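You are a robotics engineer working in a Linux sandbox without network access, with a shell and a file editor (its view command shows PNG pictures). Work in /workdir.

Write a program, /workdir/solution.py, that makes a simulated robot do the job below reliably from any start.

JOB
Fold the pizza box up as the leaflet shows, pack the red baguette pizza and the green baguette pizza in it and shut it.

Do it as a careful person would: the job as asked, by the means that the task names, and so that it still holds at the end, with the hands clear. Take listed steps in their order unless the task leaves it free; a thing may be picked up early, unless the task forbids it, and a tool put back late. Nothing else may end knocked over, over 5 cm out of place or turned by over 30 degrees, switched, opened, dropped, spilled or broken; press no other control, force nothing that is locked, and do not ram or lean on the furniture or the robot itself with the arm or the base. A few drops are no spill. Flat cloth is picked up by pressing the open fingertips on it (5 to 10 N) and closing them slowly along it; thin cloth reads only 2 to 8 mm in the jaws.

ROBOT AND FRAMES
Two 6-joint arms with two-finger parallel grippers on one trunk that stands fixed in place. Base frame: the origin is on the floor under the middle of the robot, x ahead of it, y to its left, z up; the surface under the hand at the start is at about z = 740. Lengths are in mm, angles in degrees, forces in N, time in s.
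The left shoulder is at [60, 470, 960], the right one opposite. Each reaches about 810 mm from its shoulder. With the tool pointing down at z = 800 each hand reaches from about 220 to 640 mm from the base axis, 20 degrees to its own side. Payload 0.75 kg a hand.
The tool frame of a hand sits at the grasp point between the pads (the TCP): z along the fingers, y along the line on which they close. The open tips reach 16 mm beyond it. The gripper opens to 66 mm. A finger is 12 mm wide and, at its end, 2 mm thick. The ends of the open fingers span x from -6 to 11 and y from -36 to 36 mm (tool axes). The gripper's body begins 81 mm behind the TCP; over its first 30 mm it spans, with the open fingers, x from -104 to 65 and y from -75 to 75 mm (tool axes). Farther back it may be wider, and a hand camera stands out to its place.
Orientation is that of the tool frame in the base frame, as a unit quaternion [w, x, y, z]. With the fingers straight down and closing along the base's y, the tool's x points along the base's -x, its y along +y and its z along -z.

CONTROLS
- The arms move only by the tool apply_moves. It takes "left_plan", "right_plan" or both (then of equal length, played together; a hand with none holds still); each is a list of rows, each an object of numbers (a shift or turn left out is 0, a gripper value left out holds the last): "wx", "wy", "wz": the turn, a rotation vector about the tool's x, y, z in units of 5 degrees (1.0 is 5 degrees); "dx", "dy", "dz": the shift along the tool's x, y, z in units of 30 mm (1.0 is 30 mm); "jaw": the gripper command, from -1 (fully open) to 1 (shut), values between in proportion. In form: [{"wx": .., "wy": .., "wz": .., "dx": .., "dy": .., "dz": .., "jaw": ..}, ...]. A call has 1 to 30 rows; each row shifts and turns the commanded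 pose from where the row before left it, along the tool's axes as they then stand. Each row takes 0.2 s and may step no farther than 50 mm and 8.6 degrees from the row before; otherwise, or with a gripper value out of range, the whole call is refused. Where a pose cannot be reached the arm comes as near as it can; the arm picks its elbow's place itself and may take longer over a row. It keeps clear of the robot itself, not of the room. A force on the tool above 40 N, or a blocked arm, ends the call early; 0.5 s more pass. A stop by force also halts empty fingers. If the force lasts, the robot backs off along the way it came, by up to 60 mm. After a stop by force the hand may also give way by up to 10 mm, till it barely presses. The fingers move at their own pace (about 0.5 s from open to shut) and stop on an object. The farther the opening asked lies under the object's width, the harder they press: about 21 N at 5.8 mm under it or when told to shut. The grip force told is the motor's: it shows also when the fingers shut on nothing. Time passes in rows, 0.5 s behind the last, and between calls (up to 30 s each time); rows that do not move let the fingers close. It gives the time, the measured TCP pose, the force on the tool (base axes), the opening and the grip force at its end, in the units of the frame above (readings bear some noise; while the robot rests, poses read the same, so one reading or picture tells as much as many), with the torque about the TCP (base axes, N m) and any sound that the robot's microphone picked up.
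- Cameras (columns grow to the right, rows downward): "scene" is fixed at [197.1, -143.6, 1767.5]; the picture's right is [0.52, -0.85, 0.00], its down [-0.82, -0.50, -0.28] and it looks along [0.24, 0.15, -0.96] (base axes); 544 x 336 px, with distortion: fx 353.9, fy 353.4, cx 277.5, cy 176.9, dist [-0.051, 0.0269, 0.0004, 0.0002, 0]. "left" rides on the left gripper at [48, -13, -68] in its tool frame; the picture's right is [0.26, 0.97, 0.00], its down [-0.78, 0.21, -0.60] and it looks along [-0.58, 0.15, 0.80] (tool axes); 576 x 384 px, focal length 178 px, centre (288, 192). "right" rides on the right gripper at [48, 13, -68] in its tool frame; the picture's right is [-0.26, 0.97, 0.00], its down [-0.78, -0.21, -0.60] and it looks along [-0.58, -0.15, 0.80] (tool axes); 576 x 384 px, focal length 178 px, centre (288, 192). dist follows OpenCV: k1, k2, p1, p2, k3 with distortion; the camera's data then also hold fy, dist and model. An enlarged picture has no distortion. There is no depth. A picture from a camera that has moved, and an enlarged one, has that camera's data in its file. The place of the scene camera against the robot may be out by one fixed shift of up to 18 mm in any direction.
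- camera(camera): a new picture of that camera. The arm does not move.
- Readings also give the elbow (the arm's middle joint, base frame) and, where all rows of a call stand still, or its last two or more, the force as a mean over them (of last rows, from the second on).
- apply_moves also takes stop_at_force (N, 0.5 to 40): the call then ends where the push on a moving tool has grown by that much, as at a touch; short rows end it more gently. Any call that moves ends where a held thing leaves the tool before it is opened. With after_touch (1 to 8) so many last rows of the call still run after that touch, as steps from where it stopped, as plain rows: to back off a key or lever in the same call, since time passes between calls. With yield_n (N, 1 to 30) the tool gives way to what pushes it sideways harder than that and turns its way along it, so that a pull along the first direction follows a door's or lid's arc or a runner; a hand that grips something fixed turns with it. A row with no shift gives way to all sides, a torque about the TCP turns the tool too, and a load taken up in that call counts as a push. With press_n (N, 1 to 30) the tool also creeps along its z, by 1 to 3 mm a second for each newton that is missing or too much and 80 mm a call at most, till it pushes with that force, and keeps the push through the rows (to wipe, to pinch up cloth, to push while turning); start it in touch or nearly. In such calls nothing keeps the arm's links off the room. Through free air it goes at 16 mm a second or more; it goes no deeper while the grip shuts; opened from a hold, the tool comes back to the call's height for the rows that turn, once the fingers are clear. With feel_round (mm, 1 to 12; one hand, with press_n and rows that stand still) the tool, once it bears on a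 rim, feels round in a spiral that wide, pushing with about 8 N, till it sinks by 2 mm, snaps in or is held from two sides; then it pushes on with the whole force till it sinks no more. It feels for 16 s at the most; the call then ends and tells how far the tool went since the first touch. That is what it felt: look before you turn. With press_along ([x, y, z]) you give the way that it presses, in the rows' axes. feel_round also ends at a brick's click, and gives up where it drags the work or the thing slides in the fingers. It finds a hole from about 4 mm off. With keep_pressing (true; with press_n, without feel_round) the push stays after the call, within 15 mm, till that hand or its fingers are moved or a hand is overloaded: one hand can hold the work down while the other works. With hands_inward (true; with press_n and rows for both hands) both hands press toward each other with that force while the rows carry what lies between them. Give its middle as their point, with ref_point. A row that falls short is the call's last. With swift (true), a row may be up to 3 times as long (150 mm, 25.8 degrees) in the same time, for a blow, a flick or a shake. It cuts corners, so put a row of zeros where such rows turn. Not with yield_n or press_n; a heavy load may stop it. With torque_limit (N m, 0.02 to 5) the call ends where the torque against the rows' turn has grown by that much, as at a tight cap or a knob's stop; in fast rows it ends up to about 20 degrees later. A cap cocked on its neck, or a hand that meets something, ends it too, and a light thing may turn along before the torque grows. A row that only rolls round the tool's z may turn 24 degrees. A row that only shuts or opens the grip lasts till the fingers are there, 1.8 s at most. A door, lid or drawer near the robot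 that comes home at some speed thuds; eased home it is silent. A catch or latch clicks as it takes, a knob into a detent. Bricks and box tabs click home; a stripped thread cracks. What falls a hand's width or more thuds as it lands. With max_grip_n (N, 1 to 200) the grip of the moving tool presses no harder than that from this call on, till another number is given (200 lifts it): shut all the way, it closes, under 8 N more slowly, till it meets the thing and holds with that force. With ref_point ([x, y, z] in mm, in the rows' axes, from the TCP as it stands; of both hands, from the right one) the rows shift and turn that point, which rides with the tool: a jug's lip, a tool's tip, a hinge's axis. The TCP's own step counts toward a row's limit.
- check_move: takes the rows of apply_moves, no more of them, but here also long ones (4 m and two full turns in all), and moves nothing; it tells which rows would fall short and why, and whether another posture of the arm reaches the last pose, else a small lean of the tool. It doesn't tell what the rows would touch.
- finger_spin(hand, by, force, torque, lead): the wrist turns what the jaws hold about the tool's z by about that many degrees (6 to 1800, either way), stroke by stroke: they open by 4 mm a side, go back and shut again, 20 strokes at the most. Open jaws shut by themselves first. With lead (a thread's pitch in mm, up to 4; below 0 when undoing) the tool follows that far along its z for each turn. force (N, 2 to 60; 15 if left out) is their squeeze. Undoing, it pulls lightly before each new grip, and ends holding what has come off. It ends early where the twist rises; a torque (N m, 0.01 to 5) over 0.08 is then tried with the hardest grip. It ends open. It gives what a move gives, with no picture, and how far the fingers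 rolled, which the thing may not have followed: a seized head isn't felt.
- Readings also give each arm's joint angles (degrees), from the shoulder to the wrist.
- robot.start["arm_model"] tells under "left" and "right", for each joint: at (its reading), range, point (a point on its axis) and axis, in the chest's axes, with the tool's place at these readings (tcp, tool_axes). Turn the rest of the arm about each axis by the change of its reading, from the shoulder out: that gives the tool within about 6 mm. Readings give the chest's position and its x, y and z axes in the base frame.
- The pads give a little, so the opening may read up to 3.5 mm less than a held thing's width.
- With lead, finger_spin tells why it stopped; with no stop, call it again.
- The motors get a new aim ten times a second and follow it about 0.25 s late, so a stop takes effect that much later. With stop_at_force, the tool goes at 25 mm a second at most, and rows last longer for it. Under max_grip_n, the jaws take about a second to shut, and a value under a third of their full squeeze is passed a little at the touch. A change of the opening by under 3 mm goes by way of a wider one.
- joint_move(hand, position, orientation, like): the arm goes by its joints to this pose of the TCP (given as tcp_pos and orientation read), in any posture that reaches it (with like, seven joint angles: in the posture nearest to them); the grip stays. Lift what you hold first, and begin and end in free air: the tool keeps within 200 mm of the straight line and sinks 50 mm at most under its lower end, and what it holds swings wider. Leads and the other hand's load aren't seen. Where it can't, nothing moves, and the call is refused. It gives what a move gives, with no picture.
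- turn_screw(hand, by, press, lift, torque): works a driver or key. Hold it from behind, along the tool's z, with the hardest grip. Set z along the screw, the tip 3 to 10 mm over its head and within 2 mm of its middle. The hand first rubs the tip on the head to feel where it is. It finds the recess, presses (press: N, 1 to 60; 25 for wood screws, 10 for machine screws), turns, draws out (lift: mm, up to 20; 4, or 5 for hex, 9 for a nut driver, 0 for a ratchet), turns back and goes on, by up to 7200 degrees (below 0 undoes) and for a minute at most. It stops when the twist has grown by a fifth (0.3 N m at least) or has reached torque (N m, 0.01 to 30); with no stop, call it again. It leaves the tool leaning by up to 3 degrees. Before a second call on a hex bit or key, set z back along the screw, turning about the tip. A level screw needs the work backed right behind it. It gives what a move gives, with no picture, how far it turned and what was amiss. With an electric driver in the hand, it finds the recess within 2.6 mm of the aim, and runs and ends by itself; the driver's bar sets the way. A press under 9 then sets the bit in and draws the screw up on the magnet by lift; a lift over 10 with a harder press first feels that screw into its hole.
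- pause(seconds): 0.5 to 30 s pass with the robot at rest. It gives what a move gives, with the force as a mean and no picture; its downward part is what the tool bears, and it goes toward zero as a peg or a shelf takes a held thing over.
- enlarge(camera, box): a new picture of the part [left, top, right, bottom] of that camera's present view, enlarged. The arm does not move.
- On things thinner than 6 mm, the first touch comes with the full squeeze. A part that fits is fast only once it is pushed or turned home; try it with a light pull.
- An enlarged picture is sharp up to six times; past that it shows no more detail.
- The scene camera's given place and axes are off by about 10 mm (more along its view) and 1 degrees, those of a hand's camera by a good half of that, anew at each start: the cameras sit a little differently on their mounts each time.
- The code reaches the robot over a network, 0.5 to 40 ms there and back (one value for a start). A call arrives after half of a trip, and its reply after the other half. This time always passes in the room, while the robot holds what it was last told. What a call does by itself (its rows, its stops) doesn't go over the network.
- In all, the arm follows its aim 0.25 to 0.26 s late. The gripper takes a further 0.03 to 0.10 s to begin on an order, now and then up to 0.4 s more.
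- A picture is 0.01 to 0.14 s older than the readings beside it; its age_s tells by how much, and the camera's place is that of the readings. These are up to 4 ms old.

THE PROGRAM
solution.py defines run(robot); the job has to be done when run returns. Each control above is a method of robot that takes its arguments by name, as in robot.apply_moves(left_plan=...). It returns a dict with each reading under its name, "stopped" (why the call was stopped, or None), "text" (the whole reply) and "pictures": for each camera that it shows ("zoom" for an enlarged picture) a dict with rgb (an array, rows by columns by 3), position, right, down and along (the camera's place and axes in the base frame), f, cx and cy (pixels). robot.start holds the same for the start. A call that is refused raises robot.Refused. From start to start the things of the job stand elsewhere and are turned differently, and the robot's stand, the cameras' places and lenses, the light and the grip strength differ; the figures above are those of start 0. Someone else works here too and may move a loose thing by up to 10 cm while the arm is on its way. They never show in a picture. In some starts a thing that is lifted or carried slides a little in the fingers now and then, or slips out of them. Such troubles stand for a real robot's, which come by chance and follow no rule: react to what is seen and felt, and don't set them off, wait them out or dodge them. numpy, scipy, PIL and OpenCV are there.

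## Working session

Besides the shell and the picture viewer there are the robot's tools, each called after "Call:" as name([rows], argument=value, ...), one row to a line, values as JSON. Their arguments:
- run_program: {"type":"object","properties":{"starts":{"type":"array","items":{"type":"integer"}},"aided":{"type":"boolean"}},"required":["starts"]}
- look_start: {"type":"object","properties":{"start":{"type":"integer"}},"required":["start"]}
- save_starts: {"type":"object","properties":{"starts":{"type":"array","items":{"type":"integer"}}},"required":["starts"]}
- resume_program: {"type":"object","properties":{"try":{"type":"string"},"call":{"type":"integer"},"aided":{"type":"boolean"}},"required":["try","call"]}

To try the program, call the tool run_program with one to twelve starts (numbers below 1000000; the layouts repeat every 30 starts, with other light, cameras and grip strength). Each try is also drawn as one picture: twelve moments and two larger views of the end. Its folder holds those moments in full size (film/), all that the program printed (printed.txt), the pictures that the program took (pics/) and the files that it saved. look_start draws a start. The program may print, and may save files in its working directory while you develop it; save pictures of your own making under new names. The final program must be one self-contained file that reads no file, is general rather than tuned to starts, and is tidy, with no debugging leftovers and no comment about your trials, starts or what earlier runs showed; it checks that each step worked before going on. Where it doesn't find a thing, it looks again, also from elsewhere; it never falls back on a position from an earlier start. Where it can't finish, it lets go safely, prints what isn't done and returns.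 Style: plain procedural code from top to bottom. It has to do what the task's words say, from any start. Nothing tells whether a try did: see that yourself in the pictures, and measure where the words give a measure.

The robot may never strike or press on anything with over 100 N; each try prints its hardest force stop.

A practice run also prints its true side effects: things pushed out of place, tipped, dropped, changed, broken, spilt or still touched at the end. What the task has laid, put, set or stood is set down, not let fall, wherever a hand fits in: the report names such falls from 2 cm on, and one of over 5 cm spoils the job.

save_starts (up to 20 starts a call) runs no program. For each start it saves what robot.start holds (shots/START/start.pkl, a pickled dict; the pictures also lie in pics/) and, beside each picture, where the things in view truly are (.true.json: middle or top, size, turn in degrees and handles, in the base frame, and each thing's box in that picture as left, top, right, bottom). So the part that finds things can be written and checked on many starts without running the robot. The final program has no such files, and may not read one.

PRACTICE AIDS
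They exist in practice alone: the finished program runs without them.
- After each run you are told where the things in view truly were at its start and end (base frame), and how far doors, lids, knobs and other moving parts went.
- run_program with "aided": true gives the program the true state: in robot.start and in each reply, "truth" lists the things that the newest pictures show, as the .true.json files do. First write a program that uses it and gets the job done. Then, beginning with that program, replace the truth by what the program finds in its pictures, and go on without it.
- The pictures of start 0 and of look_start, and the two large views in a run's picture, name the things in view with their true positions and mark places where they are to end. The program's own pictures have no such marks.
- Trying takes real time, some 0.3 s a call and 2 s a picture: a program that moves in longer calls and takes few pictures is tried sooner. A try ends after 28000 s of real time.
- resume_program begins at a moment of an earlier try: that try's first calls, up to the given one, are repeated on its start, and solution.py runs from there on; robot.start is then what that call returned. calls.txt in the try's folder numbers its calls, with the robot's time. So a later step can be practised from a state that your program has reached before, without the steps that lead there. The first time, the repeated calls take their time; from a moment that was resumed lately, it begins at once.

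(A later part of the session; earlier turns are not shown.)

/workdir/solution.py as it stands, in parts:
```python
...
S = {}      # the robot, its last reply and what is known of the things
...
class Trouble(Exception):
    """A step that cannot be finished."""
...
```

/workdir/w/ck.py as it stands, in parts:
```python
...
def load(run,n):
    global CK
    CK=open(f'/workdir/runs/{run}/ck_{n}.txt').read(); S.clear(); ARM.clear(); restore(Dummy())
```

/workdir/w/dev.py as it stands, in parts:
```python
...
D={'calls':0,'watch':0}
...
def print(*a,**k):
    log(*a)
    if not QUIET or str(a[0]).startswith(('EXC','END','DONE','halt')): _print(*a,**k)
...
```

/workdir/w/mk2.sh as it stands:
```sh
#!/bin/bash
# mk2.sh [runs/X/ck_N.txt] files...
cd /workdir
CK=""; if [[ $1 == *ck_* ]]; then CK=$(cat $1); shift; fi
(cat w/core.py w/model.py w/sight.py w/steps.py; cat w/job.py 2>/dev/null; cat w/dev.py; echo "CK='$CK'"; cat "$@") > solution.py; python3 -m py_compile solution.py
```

```bash
cd /workdir/w; cat core.py | sed -n 1,400p
```

```text
import re
from contextlib import suppress
from itertools import groupby, islice, product, tee

import cv2
import numpy as np
from scipy.ndimage import median_filter
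from scipy.optimize import least_squares
from scipy.spatial import cKDTree
from scipy.spatial.distance import cdist
from scipy.spatial.transform import Rotation

HANDS = ('left', 'right')
SIGN = {'left': -1.0, 'right': 1.0}
TABLE = 740.0
CARD = 2.8
S = {}      # the robot, its last reply and what is known of the things
ARM = {}    # for each hand: calibration, wanted joint angles, last command


class Trouble(Exception):
    """A step that cannot be finished."""


# ---------------------------------------------------------------- geometry

def vec(*x):
    return np.array(x, float)


UP = vec(0, 0, 1)


def unit(v):
    return np.asarray(v, float) / np.linalg.norm(v)


def sin(deg):
    return np.sin(np.radians(deg))


def cos(deg):
    return np.cos(np.radians(deg))


def rot_x(a):
    c, s = cos(a), sin(a)
    return np.array([[1, 0, 0], [0, c, -s], [0, s, c]])


def rot_y(a):
    c, s = cos(a), sin(a)
    return np.array([[c, 0, s], [0, 1, 0], [-s, 0, c]])


def rot_z(a):
    c, s = cos(a), sin(a)
    return np.array([[c, -s, 0], [s, c, 0], [0, 0, 1]])


def turn(w):
    """The matrix of a rotation vector in degrees."""
    return cv2.Rodrigues(np.radians(np.asarray(w, float)))[0]


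def turn_of(R):
    return np.degrees(Rotation.from_matrix(R).as_rotvec())


def axes(z, y):
    """Tool axes with the fingers along z, closing as nearly along y as they can."""
    z = unit(z)
    y = unit(y - z * np.dot(y, z))
    return np.c_[np.cross(y, z), y, z]


def between(a, b, t):
    return a[0] + (b[0] - a[0]) * t, a[1] @ turn(turn_of(a[1].T @ b[1]) * t)


def ride(a, b):
    """The pose b, given in the frame a."""
    return a[0] + a[1] @ b[0], a[1] @ b[1]


def inverse(a):
    return -a[1].T @ a[0], a[1].T


def nudged(a, x):
    return a[0] + x[:3], turn(x[3:6]) @ a[1]


# ---------------------------------------------------------------- arm model

LIMITS = np.array([[-175, 175], [-104, 70], [18, 178], [-175, 175], [-105, 126], [-175, 175]], float)
DEADBAND = vec(0.25, 0.56, 0.47, 0.15, 0.12, 0.38)     # degrees lost to friction
STIFFNESS = vec(79, 246, 240, 54, 86, 17)              # N m / rad
HAND_LENGTH = 199.7


def shoulder(h):
    return vec(60, -470 * SIGN[h], 960)


def chain(root, q):
    """TCP, tool axes, elbow and wrist for six joint angles."""
    upper = rot_z(q[0]) @ rot_y(q[1])
    elbow = root + upper @ vec(60, 0, 300)
    fore = upper @ rot_y(q[2])
    wrist = elbow + fore[:, 2] * 300
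    R = fore @ rot_z(q[3]) @ rot_y(q[4]) @ rot_z(q[5])
    return wrist + R[:, 2] * HAND_LENGTH, R, elbow, wrist


def solve_chain(root, pose, near):
    """Joint angles for a pose and the margin to the nearest limit (negative: out of reach)."""
    d = pose[0] - pose[1][:, 2] * HAND_LENGTH - root
    r, far, upper = np.hypot(d[0], d[1]), np.linalg.norm(d), np.hypot(60, 300)
    bend = np.arccos(np.clip((far ** 2 - upper ** 2 - 300 ** 2) / (600 * upper), -1, 1))
    crank = np.arctan2(60, 300)
    lift = np.arctan2(r, d[2]) - np.arctan2(300 * np.sin(bend), upper + 300 * np.cos(bend)) - crank
    arm = np.degrees([np.arctan2(d[1], d[0]), lift, bend + crank])
    M = (rot_z(arm[0]) @ rot_y(arm[1] + arm[2])).T @ pose[1]
    options = [np.r_[arm, np.degrees([np.arctan2(s * M[1, 2], s * M[0, 2]), s * np.arccos(np.clip(M[2, 2], -1, 1)),
                                      np.arctan2(s * M[2, 1], -s * M[2, 0])])] for s in (1, -1)]
    room = lambda q: np.minimum(q - LIMITS[:, 0], LIMITS[:, 1] - q)
    q = min(options, key=lambda q: np.abs(q - near).sum() + 20 * np.maximum(8 - room(q)[3:], 0).sum())
    return np.clip(q, *LIMITS.T), min(np.delete(room(q), 2).min(), (upper + 299 - far) / 2)


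def pose_of(h, q):
    return chain(ARM[h]['root'], q)[:2]


def joints_for(h, pose, near=None):
    return solve_chain(ARM[h]['root'], pose, ARM[h]['q'] if near is None else near)


def read_pose(h):
    w, x, y, z = S['reply'][h + '_orientation']
    return vec(*S['reply'][h + '_tcp_pos']), Rotation.from_quat([x, y, z, w]).as_matrix()


def read_joints(h):
    j, s = S['reply'][h + '_joint angles'], SIGN[h]
    return vec(s * j[0], j[1], j[3], s * j[4], j[5], s * j[6])


def motor_joints(h):
    """The motors' angles, refined by the pose reading where the wrist allows it."""
    coarse = read_joints(h)
    fine = solve_chain(shoulder(h), read_pose(h), coarse)[0]
    return fine if np.abs(fine - coarse).max() < 1 else coarse


def true_pose(h):
    return pose_of(h, motor_joints(h) + ARM[h]['offset'])


def tip_now(h):
    p, R = true_pose(h)
    return p + R @ ARM[h]['tip']


def force(h):
    return vec(*S['reply'][h + '_ft_force'])


def torque(h):
    return vec(*S['reply'][h + '_wrist_torque']) * 1000


def give(h, q, push):
    """How far the joints give way (degrees) to the arm's weight and to a push of the tip."""
    root = ARM[h]['root']
    p, R, elbow, wrist = chain(root, q)
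    fore = rot_z(q[0]) @ rot_y(q[1] + q[2])
    across = rot_z(q[0])[:, 1]
    spin = np.array([UP, across, across, fore[:, 2], fore @ rot_z(q[3])[:, 1], R[:, 2]])
    origin = np.array([root, root, elbow, wrist, wrist, wrist])
    moment = lambda point, f: (np.cross(point - origin, f) * spin).sum(1)
    sag = moment(wrist + R[:, 2] * 90, -UP) * vec(0, 0.95 / 400, 0.55 / 300, 0.65 / 90, 0.35 / 90, 0)
    return sag - np.degrees(moment(p + R @ ARM[h]['tip'], push) / 1000 / STIFFNESS)


# ---------------------------------------------------------------- motion
# A way is a list of (joint angles, opening in mm or None, push of the tip in N or None).

def command(h, q, push):
    """The pose to command so that the soft arm really gets to q and pushes as asked."""
    a = ARM[h]
    a['lead'] = np.clip(a['lead'] + 4 * (q - a['q']), -DEADBAND, DEADBAND)
    a['q'] = q
    if push is not None:
        a['push'] = np.asarray(push, float)
    return chain(shoulder(h), q - a['offset'] + a['lead'] + a['bias'] - give(h, q, a['push']))[:2]


def rows_for(h, way):
    """The rows that play a way, and the hand's state after each."""
    rows, states = [], []
    for q, opening, push in way:
        a, b = ARM[h]['sent'], command(h, q, push)
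        size = max(np.linalg.norm(b[0] - a[0]) / 48, np.linalg.norm(turn_of(a[1].T @ b[1])) / 8.3)
        b = ARM[h]['sent'] = between(a, b, 1 / size) if size > 1 else b
        shift, w = a[1].T @ (b[0] - a[0]) / 30, turn_of(a[1].T @ b[1]) / 5
        row = dict(zip(('dx', 'dy', 'dz', 'wx', 'wy', 'wz'), map(float, np.r_[shift, w])))
        if opening is not None:
            row['jaw'] = float(np.clip(1 - opening / 33, -1, 1))
        rows.append(row)
        states.append(dict(ARM[h]))
    return rows, states


def note(reply):
    S['reply'] = reply
    S['clicks'] += reply['text'].count('click')


def lose_track():
    """A stop puts the commanded poses back to about where the hands are."""
    for h in HANDS:
        ARM[h].update(sent=read_pose(h), sure=False)


def send(h, q, push=None):
    """Commands a posture outright, by a joint move, so that rows start from a known pose again."""
    pose, j, s = command(h, q, push), q - ARM[h]['offset'], SIGN[h]
    x, y, z, w = Rotation.from_matrix(pose[1]).as_quat().tolist()
    with suppress(S['robot'].Refused):
        note(S['robot'].joint_move(hand=h, position=pose[0].tolist(), orientation=[w, x, y, z],
                                   like=vec(s * j[0], j[1], 0, j[2], s * j[3], j[4], s * j[5]).tolist()))
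        ARM[h].update(sent=pose, sure=True)
        if S['reply']['stopped']:
            lose_track()


def anchor():
    """Starts afresh from where the hands are."""
    lose_track()
    for h in HANDS:
        ARM[h].update(q=motor_joints(h) + ARM[h]['offset'], lead=np.zeros(6), bias=np.zeros(6), extra=np.zeros(3))
        send(h, ARM[h]['q'], np.zeros(3))


def resume():
    """Brings the commands back to what was wanted before a stop. A hard push is built up anew in rows."""
    lose_track()
    pushes = {h: ARM[h]['push'] for h in HANDS if np.linalg.norm(ARM[h]['push']) > 12}
    for h in HANDS:
        send(h, ARM[h]['q'], np.zeros(3) if h in pushes else None)
    if pushes:
        go(**{h: [(ARM[h]['q'], None, push * part) for part in (0.35, 0.7, 1)] for h, push in pushes.items()})


def go(left=None, right=None, carrying=False, **options):
    """Plays the ways together. Card that slides out from between the fingers is no reason to stop."""
    ways = {h: list(w) for h, w in (('left', left), ('right', right)) if w}
    count, done = max(map(len, ways.values())), 0
    for way in ways.values():
        way += [(way[-1][0], None, None)] * (count - len(way))
    while done < count:
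        plans = {h: rows_for(h, way[done:done + 30]) for h, way in ways.items()}
        note(S['robot'].apply_moves(**{h + '_plan': plans[h][0] for h in ways}, **options))
        stop = S['reply']['stopped'] or ''
        if 'left the tool' in stop and not carrying:
            row = min(int(re.search(r'\d+|$', stop).group() or 30), 30, count - done)
            for h in ways:
                ARM[h].update(plans[h][1][row - 1])
            resume()
            done += row
        elif stop or 'short by' in S['reply']['text']:
            anchor()
            raise Trouble(f"the arm stopped: {stop or 'it fell short'}")
        else:
            done += 30


def sweep(h, way):
    """Plays a way through free air. Rows can lose the arm where its wrist is straight, so joint moves do that part."""
    bends = np.abs([ARM[h]['q'][4]] + [q[4] for q, _, _ in way])
    for straight, group in groupby(zip(np.minimum(bends[:-1], bends[1:]) < 7, way), key=lambda entry: entry[0]):
        part = [step for _, step in group]
        if not straight:
            go(**{h: part})
        for q, _, _ in part[(len(part) - 1) % 4::4] if straight else ():
            send(h, q)
            if S['reply']['stopped']:
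                anchor()
                raise Trouble(f'the {h} arm was stopped on its way')
    if not ARM[h]['sure']:
        send(h, ARM[h]['q'])


def swing(h, *stops, opening=None):
    """A way through the stops that is straight in joint space."""
    way = []
    for q0, q1 in zip((ARM[h]['q'],) + stops, stops):
        n = int(np.abs(q1 - q0).max() / 9) + 1
        while True:
            qs = np.linspace(q0, q1, n + 1)
            poses = [pose_of(h, q) for q in qs]
            if all(np.linalg.norm(a[0] - b[0]) < 32 and np.linalg.norm(turn_of(a[1].T @ b[1])) < 6
                   for a, b in zip(poses, poses[1:])):
                break
            n += 1 + n // 8
        way += [(q, opening, None) for q in qs[1:]]
    return way


def line(h, pose, opening=None, push=None, rows=1, after=None):
    """A straight way to the pose, over which the push changes evenly. It may go on from the end of another way."""
    q, _, old = after[-1] if after else (ARM[h]['q'], None, ARM[h]['push'])
    new = old if push is None else np.asarray(push, float)
    start, way = pose_of(h, q), list(after or [])
    size = max(np.linalg.norm(pose[0] - start[0]) / 28, np.linalg.norm(turn_of(start[1].T @ pose[1])) / 5.5,
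               np.linalg.norm(new - old) / 9)
    n = max(rows, int(np.ceil(size)))
    for k in range(1, n + 1):
        q, margin = joints_for(h, between(start, pose, k / n), q)
        if margin < -8:
            raise Trouble(f'the {h} hand cannot reach {np.round(pose[0])}')
        way.append((q, opening, old + (new - old) * k / n))
    return way


def wanted(h):
    return pose_of(h, ARM[h]['q'])


def move(h, *poses, opening=None, push=None, rows=1, **options):
    way = None
    for pose in poses:
        way = line(h, pose, opening, push, rows, way)
    go(**{h: way}, **options)


def shift(h, by, **how):
    p, R = wanted(h)
    move(h, (p + by, R), **how)


def trim(h):
    """Learns what is left of the tracking error, in free air."""
    a = ARM[h]
    a['bias'] = np.clip(a['bias'] + a['q'] - a['offset'] - motor_joints(h), -1.5, 1.5)


def begin(robot):
    S.update(robot=robot, reply=robot.start, box=box_pose((420, 100, 0)), fold=dict.fromkeys(PANELS, 0.0),
             things=np.zeros((0, 4)), clutter=np.zeros((0, 2)), pizzas={}, packed={}, set={}, tried=[], fixed=(), clicks=0,
             press={}, inspected={}, doubted=np.zeros(3))
    for h in HANDS:
        ARM[h] = dict(root=shoulder(h), offset=np.zeros(6), tip=vec(1, 0, 16))
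    anchor()


# ---------------------------------------------------------------- the blank
# Box frame: u across the blank, v along it toward the lid, z up from the table.

HALF_OUTLINE = [
    (0, -207), (34, -207), (34, -209.8), (68, -209.8), (68, -207), (86, -207), (89, -156.6), (89, -150),
    (92.3, -150), (92.3, -96), (95.2, -96), (95.2, -153), (133, -153), (143, -133), (143, -93.3), (144.7, -93.3),
    (144.7, 93.3), (143, 93.3), (143, 133), (133, 153), (95.2, 153), (95.2, 96), (92, 96), (92, 149.7),
    (87.2, 149.7), (87.2, 156), (98, 159), (106, 165), (114, 174), (123, 188), (132.8, 206), (132.8, 309.5),
    (87.2, 327), (87.2, 333), (83, 333.5), (71, 378.5), (0, 378.5)]


def box_point(u, v, z):
    return S['box'][0] + S['box'][1] @ vec(u, v, z)


def box_dir(u, v, z):
    return S['box'][1] @ vec(u, v, z)


def in_box(point):
    return (point - S['box'][0]) @ S['box'][1]


def box_pose(x):
    return vec(x[0], x[1], TABLE), rot_z(x[2])


def numbers_of(pose):
    return vec(*pose[0][:2], np.degrees(np.arctan2(pose[1][1, 0], pose[1][0, 0])))


def box_numbers():
    return numbers_of(S['box'])
```

```bash
cd /workdir; python3 - <<'E'
import json
for s in (6,9,12,14,15,16,17,18,19,20,21,22):
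    t=json.load(open(f'shots/{s}/pics/000_scene.true.json')); t=t['things'] if isinstance(t,dict) else t
    b=[x for x in t if x['name']=='pizza box'][0]; print(s,b['centre'],b['yaw'])
E
ls w/e*.py | tail -5; ls shots | tr '\n' ' '
```

```text
6 [484.0, 218.0, 741.0] -5.0
9 [494.0, 224.0, 741.0] 12.0
12 [377.0, 116.0, 741.0] -8.0
14 [380.0, 130.0, 741.0] 35.0
15 [362.0, 83.0, 741.0] 6.0
16 [396.0, 220.0, 741.0] 18.0
17 [348.0, 57.0, 741.0] -12.0
18 [335.0, 122.0, 741.0] 5.0
19 [433.0, 90.0, 741.0] 4.0
20 [514.0, 245.0, 741.0] -17.0
21 [493.0, 181.0, 741.0] -18.0
22 [382.0, 96.0, 741.0] 2.0
w/e6.py
w/e7.py
w/e8.py
w/e9.py
w/ed.py
0 1 10 11 12 13 14 15 16 17 18 19 2 20 21 22 23 24 25 26 27 28 29 3 4 5 6 66 69 7 72 8 9 
```

```bash
cd /workdir; cat > w/e_inj.py <<'E'
STOP_AT=lambda: D['ops']>70
def kind():
    t=S['robot'].start['truth']; t=t['things'] if isinstance(t,dict) else t
    c=[x for x in t if x['name']=='pizza box'][0]['centre']
    near=lambda *p: any(np.hypot(c[0]-x,c[1]-y)<6 for x,y in p)
    return 0 if near((362,83),(433,90),(335,122)) else 1 if near((348,57),(382,96)) else 2
_follow=follow
def follow(each=1,most=22,rows=2,**steps):
    if D.get('op')=='shut_lid' and len(steps)==2 and not D.get('inj') and kind()==0:
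        D['inj']=1
        _follow(each,most,rows,**{h:s[:4] for h,s in steps.items()})
        raise Trouble('INJECTED')
    _follow(each,most,rows,**steps)
_seat=seat_tabs
def seat_tabs(*a):
    if kind()==1 and not D.get('inj'):
        D['inj']=1; raise Trouble('INJECTED')
    _seat(*a)
E
cp solution.py /tmp/sol092.py; cmp solution.py w/bak092/solution.py; w/mk2.sh w/e_inj.py; mkdir -p w/bak093; cp w/{core,model,sight,steps,job}.py w/bak093/
```

```text
(no output)
```

Call:
run_program(starts=[74,75,76,77,78,79,80,81,82,66,69,72], aided=true)

```text
start 74: the program ran to its end; ended at 1828 s after 989 calls; force stops 2, the hardest at 40 N; side effects: none; picture: runs/095_start74/film.png
truly, at the start (base frame, mm): pizza box middle [380.0, 130.0, 741.0], turned 35.0 degrees; red baguette pizza middle [354.0, -154.0, 761.0], turned 99.0 degrees; pizza box inside top [379.0, 131.0, 743.0], turned 35.0 degrees; green baguette pizza middle [362.0, -221.0, 761.0], turned 94.0 degrees; serving board middle [358.0, -188.0, 746.0], turned 96.0 degrees; pizza box left front ear middle [353.0, -38.0, 741.0], turned to -0.0 degrees (shut 90.0, open 0.0); red napkin middle [336.0, -402.0, 757.0], its own corners [[353.0, -472.0, 741.0], [434.0, -377.0, 764.0], [373.0, -279.0, 741.0], [257.0, -412.0, 741.0]], 34% lying open; pizza box inner wall middle [484.0, -20.0, 741.0], turned to -0.0 degrees (shut 90.0, open 0.0); pizza box left side middle [283.0, 63.0, 741.0], turned to 0.0 degrees (shut 90.0, open 0.0); pizza box wall top middle [468.0, 4.0, 741.0], turned to -0.0 degrees (shut 90.0, open 0.0); pizza box left back ear middle [213.0, 164.0, 741.0], turned to 0.0 degrees (shut 90.0, open 0.0); pizza box front wall middle [450.0, 29.0, 741.0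], turned to -0.0 degrees (shut 90.0, open 0.0); yellow dish cloth middle [564.0, -403.0, 754.0], its own corners [[664.0, -404.0, 751.0], [613.0, -365.0, 741.0], [461.0, -377.0, 741.0], [583.0, -517.0, 742.0]], 37% lying open; pizza box back wall middle [310.0, 231.0, 741.0], turned to -0.0 degrees (shut 90.0, open 0.0); pizza box left lid wing middle [152.0, 270.0, 741.0], turned to 0.0 degrees (shut 90.0, open 0.0); pizza box right side middle [477.0, 197.0, 741.0], turned to -0.0 degrees (shut 90.0, open 0.0)
truly, at the end (base frame, mm): pizza box middle [403.0, 104.0, 741.0], turned -10.0 degrees; red napkin middle [336.0, -402.0, 757.0], its own corners [[353.0, -472.0, 741.0], [434.0, -377.0, 764.0], [373.0, -279.0, 741.0], [257.0, -412.0, 741.0]], 34% lying open; brown pot lid middle [391.0, 652.0, 747.0], turned 90.0 degrees; serving board middle [358.0, -188.0, 746.0], turned 96.0 degrees; pizza box left back ear middle [359.0, 207.0, 768.0], turned to 89.5 degrees (shut 90.0, open 0.0); blue pot lid middle [486.0, 652.0, 747.0], turned 90.0 degrees; yellow dish cloth middle [564.0, -403.0, 754.0], its own corners [[664.0, -404.0, 751.0], [613.0, -365.0, 741.0], [461.0, -377.0, 741.0], [583.0, -517.0, 742.0]], 37% lying open; pizza box back wall middle [421.0, 200.0, 768.0], turned to 87.7 degrees (shut 90.0, open 0.0); brown pot lid middle [391.0, 740.0, 747.0], turned 90.0 degrees; pizza box left lid wing middle [318.0, 124.0, 770.0], turned to 88.1 degrees (shut 90.0, open 0.0); pizza box left side middle [313.0, 120.0, 768.0], turned to 89.7 degrees (shut 90.0, open 0.0); pizza box right back ear middle [481.0, 185.0, 768.0], turned to 89.5 degrees (shut 90.0, open 0.0); red pot lid middle [486.0, 740.0, 747.0], turned 90.0 degrees; pizza box lid middle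 [405.0, 111.0, 791.0], turned to 94.2 degrees (shut 90.0, open 0.0)
truly, parts that move: pizza box left front ear turns from 90 (shut) to 0 (open) degrees: -0 at the start, -61.3 to 153.4 on the way, 89.6 at the end; pizza box inner wall turns from 90 (shut) to 0 (open) degrees: -0 at the start, -0.1 to 109.3 on the way, 89.3 at the end; pizza box left side turns from 90 (shut) to 0 (open) degrees: 0 at the start, 0 to 157.3 on the way, 89.7 at the end; pizza box wall top turns from 90 (shut) to 0 (open) degrees: -0 at the start, -0.5 to 97.2 on the way, 89.3 at the end; pizza box left back ear turns from 90 (shut) to 0 (open) degrees: 0 at the start, -61.6 to 157.1 on the way, 89.5 at the end; pizza box front wall turns from 90 (shut) to 0 (open) degrees: -0 at the start, -0.2 to 90.5 on the way, 89.5 at the end; pizza box back wall turns from 90 (shut) to 0 (open) degrees: -0 at the start, -0.6 to 90.5 on the way, 87.7 at the end; pizza box left lid wing turns from 90 (shut) to 0 (open) degrees: 0 at the start, 0 to 155.9 on the way, 88.1 at the end
DONE
END 2414s cpu 197 sim 1828.3 calls 989

start 75: the program ran to its end; ended at 1811 s after 948 calls; force stops 2, the hardest at 49 N; side effects: none; picture: runs/095_start75/film.png
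truly, at the start (base frame, mm): pizza box middle [362.0, 83.0, 741.0], turned 6.0 degrees; red baguette pizza middle [530.0, -154.0, 761.0], turned 122.0 degrees; pizza box inside top [361.0, 85.0, 743.0], turned 6.0 degrees; green baguette pizza middle [563.0, -214.0, 761.0], turned 117.0 degrees; pizza box inner wall middle [380.0, -99.0, 741.0], turned to -0.0 degrees (shut 90.0, open 0.0); pizza box wall top middle [377.0, -69.0, 741.0], turned to -0.0 degrees (shut 90.0, open 0.0); pizza box front wall middle [374.0, -40.0, 741.0], turned to -0.0 degrees (shut 90.0, open 0.0); serving board middle [547.0, -184.0, 746.0], turned 119.0 degrees; pizza box left front ear middle [256.0, -51.0, 741.0], turned to -0.0 degrees (shut 90.0, open 0.0); pizza box right front ear middle [491.0, -27.0, 741.0], turned to -0.0 degrees (shut 90.0, open 0.0); pizza box left side middle [244.0, 71.0, 741.0], turned to 0.0 degrees (shut 90.0, open 0.0); pizza box left back ear middle [232.0, 193.0, 741.0], turned to 0.0 degrees (shut 90.0, open 0.0); pizza box back wall middle [349.0, 206.0, 741.0], turned to -0.0 degrees (shut 90.0, open 0.0); red napkin middle [336.0, -452.0, 757.0], its own corners [[353.0, -522.0, 741.0], [434.0, -427.0, 764.0], [373.0, -328.0, 741.0], [258.0, -462.0, 741.0]], 34% lying open; pizza box right side middle [479.0, 95.0, 741.0], turned to 0.0 degrees (shut 90.0, open 0.0); pizza box left lid wing middle [230.0, 316.0, 741.0], turned to 0.0 degrees (shut 90.0, open 0.0)
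truly, at the end (base frame, mm): pizza box middle [396.0, 117.0, 741.0], turned -11.0 degrees; red baguette pizza middle [365.0, 118.0, 752.0], turned 169.0 degrees; pizza box inside top [396.0, 119.0, 743.0], turned -11.0 degrees; green baguette pizza middle [426.0, 106.0, 752.0], turned 168.0 degrees; pizza box left lid wing middle [335.0, 260.0, 876.0], turned to 90.8 degrees (shut 90.0, open 0.0); pizza box lid flap middle [423.0, 263.0, 975.0], turned to 53.1 degrees (shut 90.0, open 0.0); red napkin middle [336.0, -452.0, 757.0], its own corners [[353.0, -522.0, 741.0], [434.0, -427.0, 764.0], [373.0, -328.0, 741.0], [258.0, -462.0, 741.0]], 34% lying open; pizza box lid middle [423.0, 263.0, 869.0], turned to 36.5 degrees (shut 90.0, open 0.0); brown pot lid middle [391.0, 602.0, 747.0], turned 90.0 degrees; pizza box left back ear middle [352.0, 218.0, 768.0], turned to 94.1 degrees (shut 90.0, open 0.0); brown pot lid middle [391.0, 690.0, 747.0], turned 90.0 degrees; blue pot lid middle [486.0, 602.0, 747.0], turned 90.0 degrees; pizza box right lid wing middle [505.0, 228.0, 876.0], turned to 91.4 degrees (shut 90.0, open 0.0); pizza box back wall middle [417.0, 231.0, 760.0], turned to 44.4 degrees (shut 90.0, open 0.0); yellow dish cloth middle [565.0, -453.0, 754.0], its own corners [[664.0, -454.0, 751.0], [613.0, -415.0, 741.0], [461.0, -427.0, 741.0], [584.0, -566.0, 742.0]], 37% lying open; red pot lid middle [486.0, 690.0, 747.0], turned 90.0 degrees
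truly, parts that move: pizza box inner wall turns from 90 (shut) to 0 (open) degrees: -0 at the start, -0.1 to 102.2 on the way, 87.8 at the end; pizza box wall top turns from 90 (shut) to 0 (open) degrees: -0 at the start, -0.2 to 97.3 on the way, 91.4 at the end; pizza box front wall turns from 90 (shut) to 0 (open) degrees: -0 at the start, -0.6 to 90.6 on the way, 89.5 at the end; pizza box left front ear turns from 90 (shut) to 0 (open) degrees: -0 at the start, -69.9 to 151.9 on the way, 89.6 at the end; pizza box right front ear turns from 90 (shut) to 0 (open) degrees: -0 at the start, -29.8 to 131.8 on the way, 89.6 at the end; pizza box left side turns from 90 (shut) to 0 (open) degrees: 0 at the start, 0 to 159.9 on the way, 90.1 at the end; pizza box left back ear turns from 90 (shut) to 0 (open) degrees: 0 at the start, -70.3 to 161.7 on the way, 94.1 at the end; pizza box back wall turns from 90 (shut) to 0 (open) degrees: -0 at the start, -1.5 to 90.5 on the way, 44.4 at the end
EXC Trouble('the lid does not stay shut') [('shut_box', 2119), ('until', 600)]
END 2456s cpu 208 sim 1804.8 calls 948

start 76: the program ran to its end; ended at 1683 s after 859 calls; force stops 1, the hardest at 40 N; side effects: none; picture: runs/095_start76/film.png
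truly, at the start (base frame, mm): pizza box middle [396.0, 220.0, 741.0], turned 18.0 degrees; red baguette pizza middle [526.0, -116.0, 761.0], turned 10.0 degrees; pizza box inside top [395.0, 221.0, 743.0], turned 18.0 degrees; green baguette pizza middle [458.0, -125.0, 761.0], turned 5.0 degrees; pizza box left front ear middle [321.0, 67.0, 741.0], turned to -0.0 degrees (shut 90.0, open 0.0); serving board middle [492.0, -121.0, 746.0], turned 7.0 degrees; pizza box inner wall middle [452.0, 46.0, 741.0], turned to -0.0 degrees (shut 90.0, open 0.0); pizza box wall top middle [443.0, 74.0, 741.0], turned to -0.0 degrees (shut 90.0, open 0.0); pizza box front wall middle [433.0, 103.0, 741.0], turned to -0.0 degrees (shut 90.0, open 0.0); pizza box left side middle [283.0, 184.0, 741.0], turned to 0.0 degrees (shut 90.0, open 0.0); red napkin middle [336.0, -352.0, 757.0], its own corners [[353.0, -422.0, 741.0], [434.0, -327.0, 764.0], [373.0, -228.0, 741.0], [258.0, -362.0, 741.0]], 34% lying open; pizza box left back ear middle [246.0, 300.0, 741.0], turned to 0.0 degrees (shut 90.0, open 0.0); pizza box right front ear middle [545.0, 139.0, 741.0], turned to -0.0 degrees (shut 90.0, open 0.0); pizza box back wall middle [358.0, 337.0, 741.0], turned to -0.0 degrees (shut 90.0, open 0.0); yellow dish cloth middle [565.0, -353.0, 754.0], its own corners [[664.0, -354.0, 751.0], [613.0, -315.0, 741.0], [461.0, -327.0, 741.0], [584.0, -466.0, 742.0]], 37% lying open; pizza box right side middle [508.0, 256.0, 741.0], turned to 0.0 degrees (shut 90.0, open 0.0)
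truly, at the end (base frame, mm): pizza box middle [367.0, 97.0, 741.0], turned -13.0 degrees; red baguette pizza middle [403.0, 99.0, 752.0], turned -12.0 degrees; pizza box inside top [367.0, 99.0, 743.0], turned -13.0 degrees; green baguette pizza middle [339.0, 102.0, 752.0], turned -14.0 degrees; red napkin middle [336.0, -352.0, 757.0], its own corners [[353.0, -422.0, 741.0], [434.0, -327.0, 764.0], [373.0, -228.0, 741.0], [258.0, -362.0, 741.0]], 34% lying open; brown pot lid middle [391.0, 702.0, 747.0], turned 90.0 degrees; brown pot lid middle [391.0, 790.0, 747.0], turned 90.0 degrees; blue pot lid middle [486.0, 702.0, 747.0], turned 90.0 degrees; red pot lid middle [486.0, 790.0, 747.0], turned 90.0 degrees; yellow dish cloth middle [565.0, -353.0, 754.0], its own corners [[664.0, -354.0, 751.0], [613.0, -315.0, 741.0], [461.0, -327.0, 741.0], [584.0, -466.0, 742.0]], 37% lying open; timer knob middle [576.0, 780.0, 749.0], turned -20.0 degrees; yoghurt maker middle [379.0, 980.0, 761.0], turned -90.0 degrees
truly, parts that move: pizza box left front ear turns from 90 (shut) to 0 (open) degrees: -0 at the start, -40 to 157.7 on the way, 89.6 at the end; pizza box inner wall turns from 90 (shut) to 0 (open) degrees: -0 at the start, -0.1 to 107.7 on the way, 90.4 at the end; pizza box wall top turns from 90 (shut) to 0 (open) degrees: -0 at the start, -0.6 to 97 on the way, 88.8 at the end; pizza box front wall turns from 90 (shut) to 0 (open) degrees: -0 at the start, -0.6 to 90.6 on the way, 89.5 at the end; pizza box left side turns from 90 (shut) to 0 (open) degrees: 0 at the start, 0 to 151.6 on the way, 89.6 at the end; pizza box left back ear turns from 90 (shut) to 0 (open) degrees: 0 at the start, -40.4 to 158.7 on the way, 89.6 at the end; pizza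 box right front ear turns from 90 (shut) to 0 (open) degrees: -0 at the start, -53.7 to 143.6 on the way, 89.6 at the end; pizza box back wall turns from 90 (shut) to 0 (open) degrees: -0 at the start, -1.1 to 90.5 on the way, 87.7 at the end
DONE
END 2277s cpu 223 sim 1683.1 calls 859

start 77: the program ran to its end; ended at 1897 s after 991 calls; force stops 1, the hardest at 40 N; side effects: none; picture: runs/095_start77/film.png
truly, at the start (base frame, mm): pizza box middle [348.0, 57.0, 741.0], turned -12.0 degrees; red baguette pizza middle [404.0, -217.0, 761.0], turned 92.0 degrees; pizza box inside top [349.0, 58.0, 743.0], turned -12.0 degrees; green baguette pizza middle [403.0, -285.0, 761.0], turned 87.0 degrees; pizza box front wall middle [323.0, -64.0, 741.0], turned to -0.0 degrees (shut 90.0, open 0.0); serving board middle [404.0, -251.0, 746.0], turned 89.0 degrees; pizza box right side middle [464.0, 32.0, 741.0], turned to 0.0 degrees (shut 90.0, open 0.0); pizza box wall top middle [317.0, -93.0, 741.0], turned to -0.0 degrees (shut 90.0, open 0.0); pizza box left side middle [233.0, 81.0, 741.0], turned to 0.0 degrees (shut 90.0, open 0.0); pizza box right front ear middle [438.0, -88.0, 741.0], turned to -0.0 degrees (shut 90.0, open 0.0); pizza box inner wall middle [310.0, -122.0, 741.0], turned to -0.0 degrees (shut 90.0, open 0.0); pizza box left front ear middle [208.0, -39.0, 741.0], turned to -0.0 degrees (shut 90.0, open 0.0); pizza box back wall middle [374.0, 177.0, 741.0], turned to -0.0 degrees (shut 90.0, open 0.0); pizza box right back ear middle [489.0, 152.0, 741.0], turned to 0.0 degrees (shut 90.0, open 0.0); pizza box left back ear middle [259.0, 201.0, 741.0], turned to 0.0 degrees (shut 90.0, open 0.0);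 red napkin middle [336.0, -502.0, 757.0], its own corners [[353.0, -572.0, 741.0], [434.0, -477.0, 764.0], [373.0, -379.0, 741.0], [257.0, -512.0, 741.0]], 34% lying open
truly, at the end (base frame, mm): pizza box middle [427.0, 91.0, 741.0], turned -7.0 degrees; red baguette pizza middle [460.0, 98.0, 752.0], turned -8.0 degrees; pizza box inside top [427.0, 93.0, 743.0], turned -7.0 degrees; green baguette pizza middle [396.0, 99.0, 752.0], turned -7.0 degrees; red napkin middle [336.0, -502.0, 757.0], its own corners [[353.0, -572.0, 741.0], [434.0, -477.0, 764.0], [373.0, -379.0, 741.0], [257.0, -512.0, 741.0]], 34% lying open; brown pot lid middle [391.0, 552.0, 747.0], turned 90.0 degrees; serving board middle [404.0, -250.0, 746.0], turned 89.0 degrees; brown pot lid middle [391.0, 640.0, 747.0], turned 90.0 degrees; blue pot lid middle [486.0, 552.0, 747.0], turned 90.0 degrees; red pot lid middle [486.0, 640.0, 747.0], turned 90.0 degrees; yellow dish cloth middle [564.0, -503.0, 754.0], its own corners [[664.0, -504.0, 751.0], [613.0, -465.0, 741.0], [461.0, -477.0, 741.0], [583.0, -617.0, 742.0]], 37% lying open; pizza box back wall middle [439.0, 188.0, 768.0], turned to 89.0 degrees (shut 90.0, open 0.0); timer knob middle [576.0, 630.0, 749.0], turned -20.0 degrees; pizza box left lid wing middle [340.0, 106.0, 770.0], turned to 88.0 degrees (shut 90.0, open 0.0); pizza box left side middle [336.0, 103.0, 768.0], turned to 89.5 degrees (shut 90.0, open 0.0); pizza box right back ear middle [500.0, 175.0, 768.0], turned to 91.1 degrees (shut 90.0, open 0.0)
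truly, parts that move: pizza box front wall turns from 90 (shut) to 0 (open) degrees: -0 at the start, -0.2 to 90.6 on the way, 89.5 at the end; pizza box right side turns from 90 (shut) to 0 (open) degrees: 0 at the start, 0 to 150 on the way, 89.5 at the end; pizza box wall top turns from 90 (shut) to 0 (open) degrees: -0 at the start, -0.5 to 97.5 on the way, 90.1 at the end; pizza box left side turns from 90 (shut) to 0 (open) degrees: 0 at the start, 0 to 148.3 on the way, 89.5 at the end; pizza box right front ear turns from 90 (shut) to 0 (open) degrees: -0 at the start, -33.6 to 134.7 on the way, 89.6 at the end; pizza box inner wall turns from 90 (shut) to 0 (open) degrees: -0 at the start, -0.1 to 109.7 on the way, 89.2 at the end; pizza box left front ear turns from 90 (shut) to 0 (open) degrees: -0 at the start, -27.9 to 151.2 on the way, 89.6 at the end; pizza box back wall turns from 90 (shut) to 0 (open) degrees: -0 at the start, -1 to 90.5 on the way, 89 at the end
DONE
END 2518s cpu 221 sim 1896.7 calls 991

start 78: the program ran to its end; ended at 1673 s after 876 calls; force stops 0; side effects: none; picture: runs/095_start78/film.png
truly, at the start (base frame, mm): pizza box middle [335.0, 122.0, 741.0], turned 5.0 degrees; red baguette pizza middle [360.0, -152.0, 761.0], turned 83.0 degrees; pizza box inside top [335.0, 124.0, 743.0], turned 5.0 degrees; green baguette pizza middle [348.0, -219.0, 761.0], turned 78.0 degrees; serving board middle [354.0, -185.0, 746.0], turned 80.0 degrees; pizza box inner wall middle [352.0, -60.0, 741.0], turned to -0.0 degrees (shut 90.0, open 0.0); pizza box wall top middle [349.0, -31.0, 741.0], turned to -0.0 degrees (shut 90.0, open 0.0); red napkin middle [336.0, -402.0, 757.0], its own corners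 [[353.0, -472.0, 741.0], [434.0, -377.0, 764.0], [373.0, -279.0, 741.0], [257.0, -412.0, 741.0]], 34% lying open; pizza box front wall middle [346.0, -1.0, 741.0], turned to -0.0 degrees (shut 90.0, open 0.0); pizza box left side middle [217.0, 111.0, 741.0], turned to -0.0 degrees (shut 90.0, open 0.0); pizza box right side middle [452.0, 133.0, 741.0], turned to 0.0 degrees (shut 90.0, open 0.0); pizza box back wall middle [323.0, 245.0, 741.0], turned to -0.0 degrees (shut 90.0, open 0.0); pizza box right front ear middle [464.0, 11.0, 741.0], turned to -0.0 degrees (shut 90.0, open 0.0); pizza box left front ear middle [229.0, -11.0, 741.0], turned to -0.0 degrees (shut 90.0, open 0.0); pizza box left back ear middle [206.0, 233.0, 741.0], turned to 0.0 degrees (shut 90.0, open 0.0); pizza box right back ear middle [441.0, 255.0, 741.0], turned to 0.0 degrees (shut 90.0, open 0.0)
truly, at the end (base frame, mm): pizza box middle [411.0, 87.0, 741.0], turned 1.0 degrees; pizza box inside top [411.0, 89.0, 743.0], turned 1.0 degrees; red napkin middle [336.0, -402.0, 757.0], its own corners [[353.0, -472.0, 741.0], [434.0, -377.0, 764.0], [373.0, -279.0, 741.0], [257.0, -412.0, 741.0]], 34% lying open; brown pot lid middle [391.0, 652.0, 747.0], turned 90.0 degrees; brown pot lid middle [391.0, 740.0, 747.0], turned 90.0 degrees; serving board middle [354.0, -185.0, 746.0], turned 80.0 degrees; blue pot lid middle [486.0, 652.0, 747.0], turned 90.0 degrees; yellow dish cloth middle [564.0, -403.0, 754.0], its own corners [[664.0, -404.0, 751.0], [613.0, -365.0, 741.0], [461.0, -377.0, 741.0], [583.0, -517.0, 742.0]], 37% lying open; red pot lid middle [486.0, 740.0, 747.0], turned 90.0 degrees; timer knob middle [576.0, 730.0, 749.0], turned -20.0 degrees; pizza box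 left back ear middle [348.0, 180.0, 767.0], turned to 89.5 degrees (shut 90.0, open 0.0)
truly, parts that move: pizza box inner wall turns from 90 (shut) to 0 (open) degrees: -0 at the start, -0.1 to 109.9 on the way, 89.4 at the end; pizza box wall top turns from 90 (shut) to 0 (open) degrees: -0 at the start, -0.1 to 97.3 on the way, 89.8 at the end; pizza box front wall turns from 90 (shut) to 0 (open) degrees: -0 at the start, -1.5 to 90.7 on the way, 89.5 at the end; pizza box left side turns from 90 (shut) to 0 (open) degrees: -0 at the start, -0 to 157.6 on the way, 91.1 at the end; pizza box right side turns from 90 (shut) to 0 (open) degrees: 0 at the start, 0 to 145.8 on the way, 91 at the end; pizza box back wall turns from 90 (shut) to 0 (open) degrees: -0 at the start, -1.1 to 90.5 on the way, 87.7 at the end; pizza box right front ear turns from 90 (shut) to 0 (open) degrees: -0 at the start, -21.9 to 135.7 on the way, 89.6 at the end; pizza box left front ear turns from 90 (shut) to 0 (open) degrees: -0 at the start, -62.7 to 154.1 on the way, 89.6 at the end
DONE
END 2230s cpu 182 sim 1672.8 calls 876

start 79: the program ran to its end; ended at 1702 s after 893 calls; force stops 0; side effects: none; picture: runs/095_start79/film.png
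truly, at the start (base frame, mm): pizza box middle [433.0, 90.0, 741.0], turned 4.0 degrees; red baguette pizza middle [528.0, -293.0, 761.0], turned -67.0 degrees; pizza box inside top [433.0, 91.0, 743.0], turned 4.0 degrees; green baguette pizza middle [504.0, -229.0, 761.0], turned -72.0 degrees; pizza box left side middle [315.0, 81.0, 741.0], turned to 0.0 degrees (shut 90.0, open 0.0); serving board middle [516.0, -261.0, 746.0], turned -70.0 degrees; pizza box left front ear middle [324.0, -41.0, 741.0], turned to -0.0 degrees (shut 90.0, open 0.0); pizza box left back ear middle [306.0, 203.0, 741.0], turned to 0.0 degrees (shut 90.0, open 0.0); pizza box inner wall middle [446.0, -92.0, 741.0], turned to -0.0 degrees (shut 90.0, open 0.0); pizza box front wall middle [442.0, -33.0, 741.0], turned to -0.0 degrees (shut 90.0, open 0.0); pizza box wall top middle [444.0, -63.0, 741.0], turned to -0.0 degrees (shut 90.0, open 0.0); pizza box back wall middle [424.0, 213.0, 741.0], turned to -0.0 degrees (shut 90.0, open 0.0); red napkin middle [336.0, -502.0, 757.0], its own corners [[353.0, -572.0, 741.0], [434.0, -477.0, 764.0], [373.0, -379.0, 741.0], [257.0, -512.0, 741.0]], 34% lying open; pizza box right side middle [551.0, 98.0, 741.0], turned to 0.0 degrees (shut 90.0, open 0.0); pizza box left lid wing middle [307.0, 326.0, 741.0], turned to 0.0 degrees (shut 90.0, open 0.0); pizza box right front ear middle [560.0, -24.0, 741.0], turned to -0.0 degrees (shut 90.0, open 0.0)
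truly, at the end (base frame, mm): pizza box middle [406.0, 62.0, 741.0], turned 7.0 degrees; pizza box inside top [406.0, 64.0, 743.0], turned 7.0 degrees; red napkin middle [336.0, -502.0, 757.0], its own corners [[353.0, -572.0, 741.0], [434.0, -477.0, 764.0], [373.0, -379.0, 741.0], [257.0, -512.0, 741.0]], 34% lying open; brown pot lid middle [391.0, 552.0, 747.0], turned 90.0 degrees; brown pot lid middle [391.0, 640.0, 747.0], turned 90.0 degrees; blue pot lid middle [486.0, 552.0, 747.0], turned 90.0 degrees; red pot lid middle [486.0, 640.0, 747.0], turned 90.0 degrees; serving board middle [516.0, -261.0, 746.0], turned -70.0 degrees; yoghurt maker middle [379.0, 830.0, 761.0], turned -90.0 degrees; yellow dish cloth middle [564.0, -503.0, 754.0], its own corners [[664.0, -504.0, 751.0], [613.0, -465.0, 741.0], [461.0, -477.0, 741.0], [583.0, -617.0, 742.0]], 37% lying open; timer knob middle [576.0, 630.0, 749.0], turned -20.0 degrees; pizza box left front ear middle [356.0, -38.0, 768.0], turned to 89.6 degrees (shut 90.0, open 0.0); pizza box wall top middle [418.0, -31.0, 795.0], turned to 87.4 degrees (shut 90.0, open 0.0)
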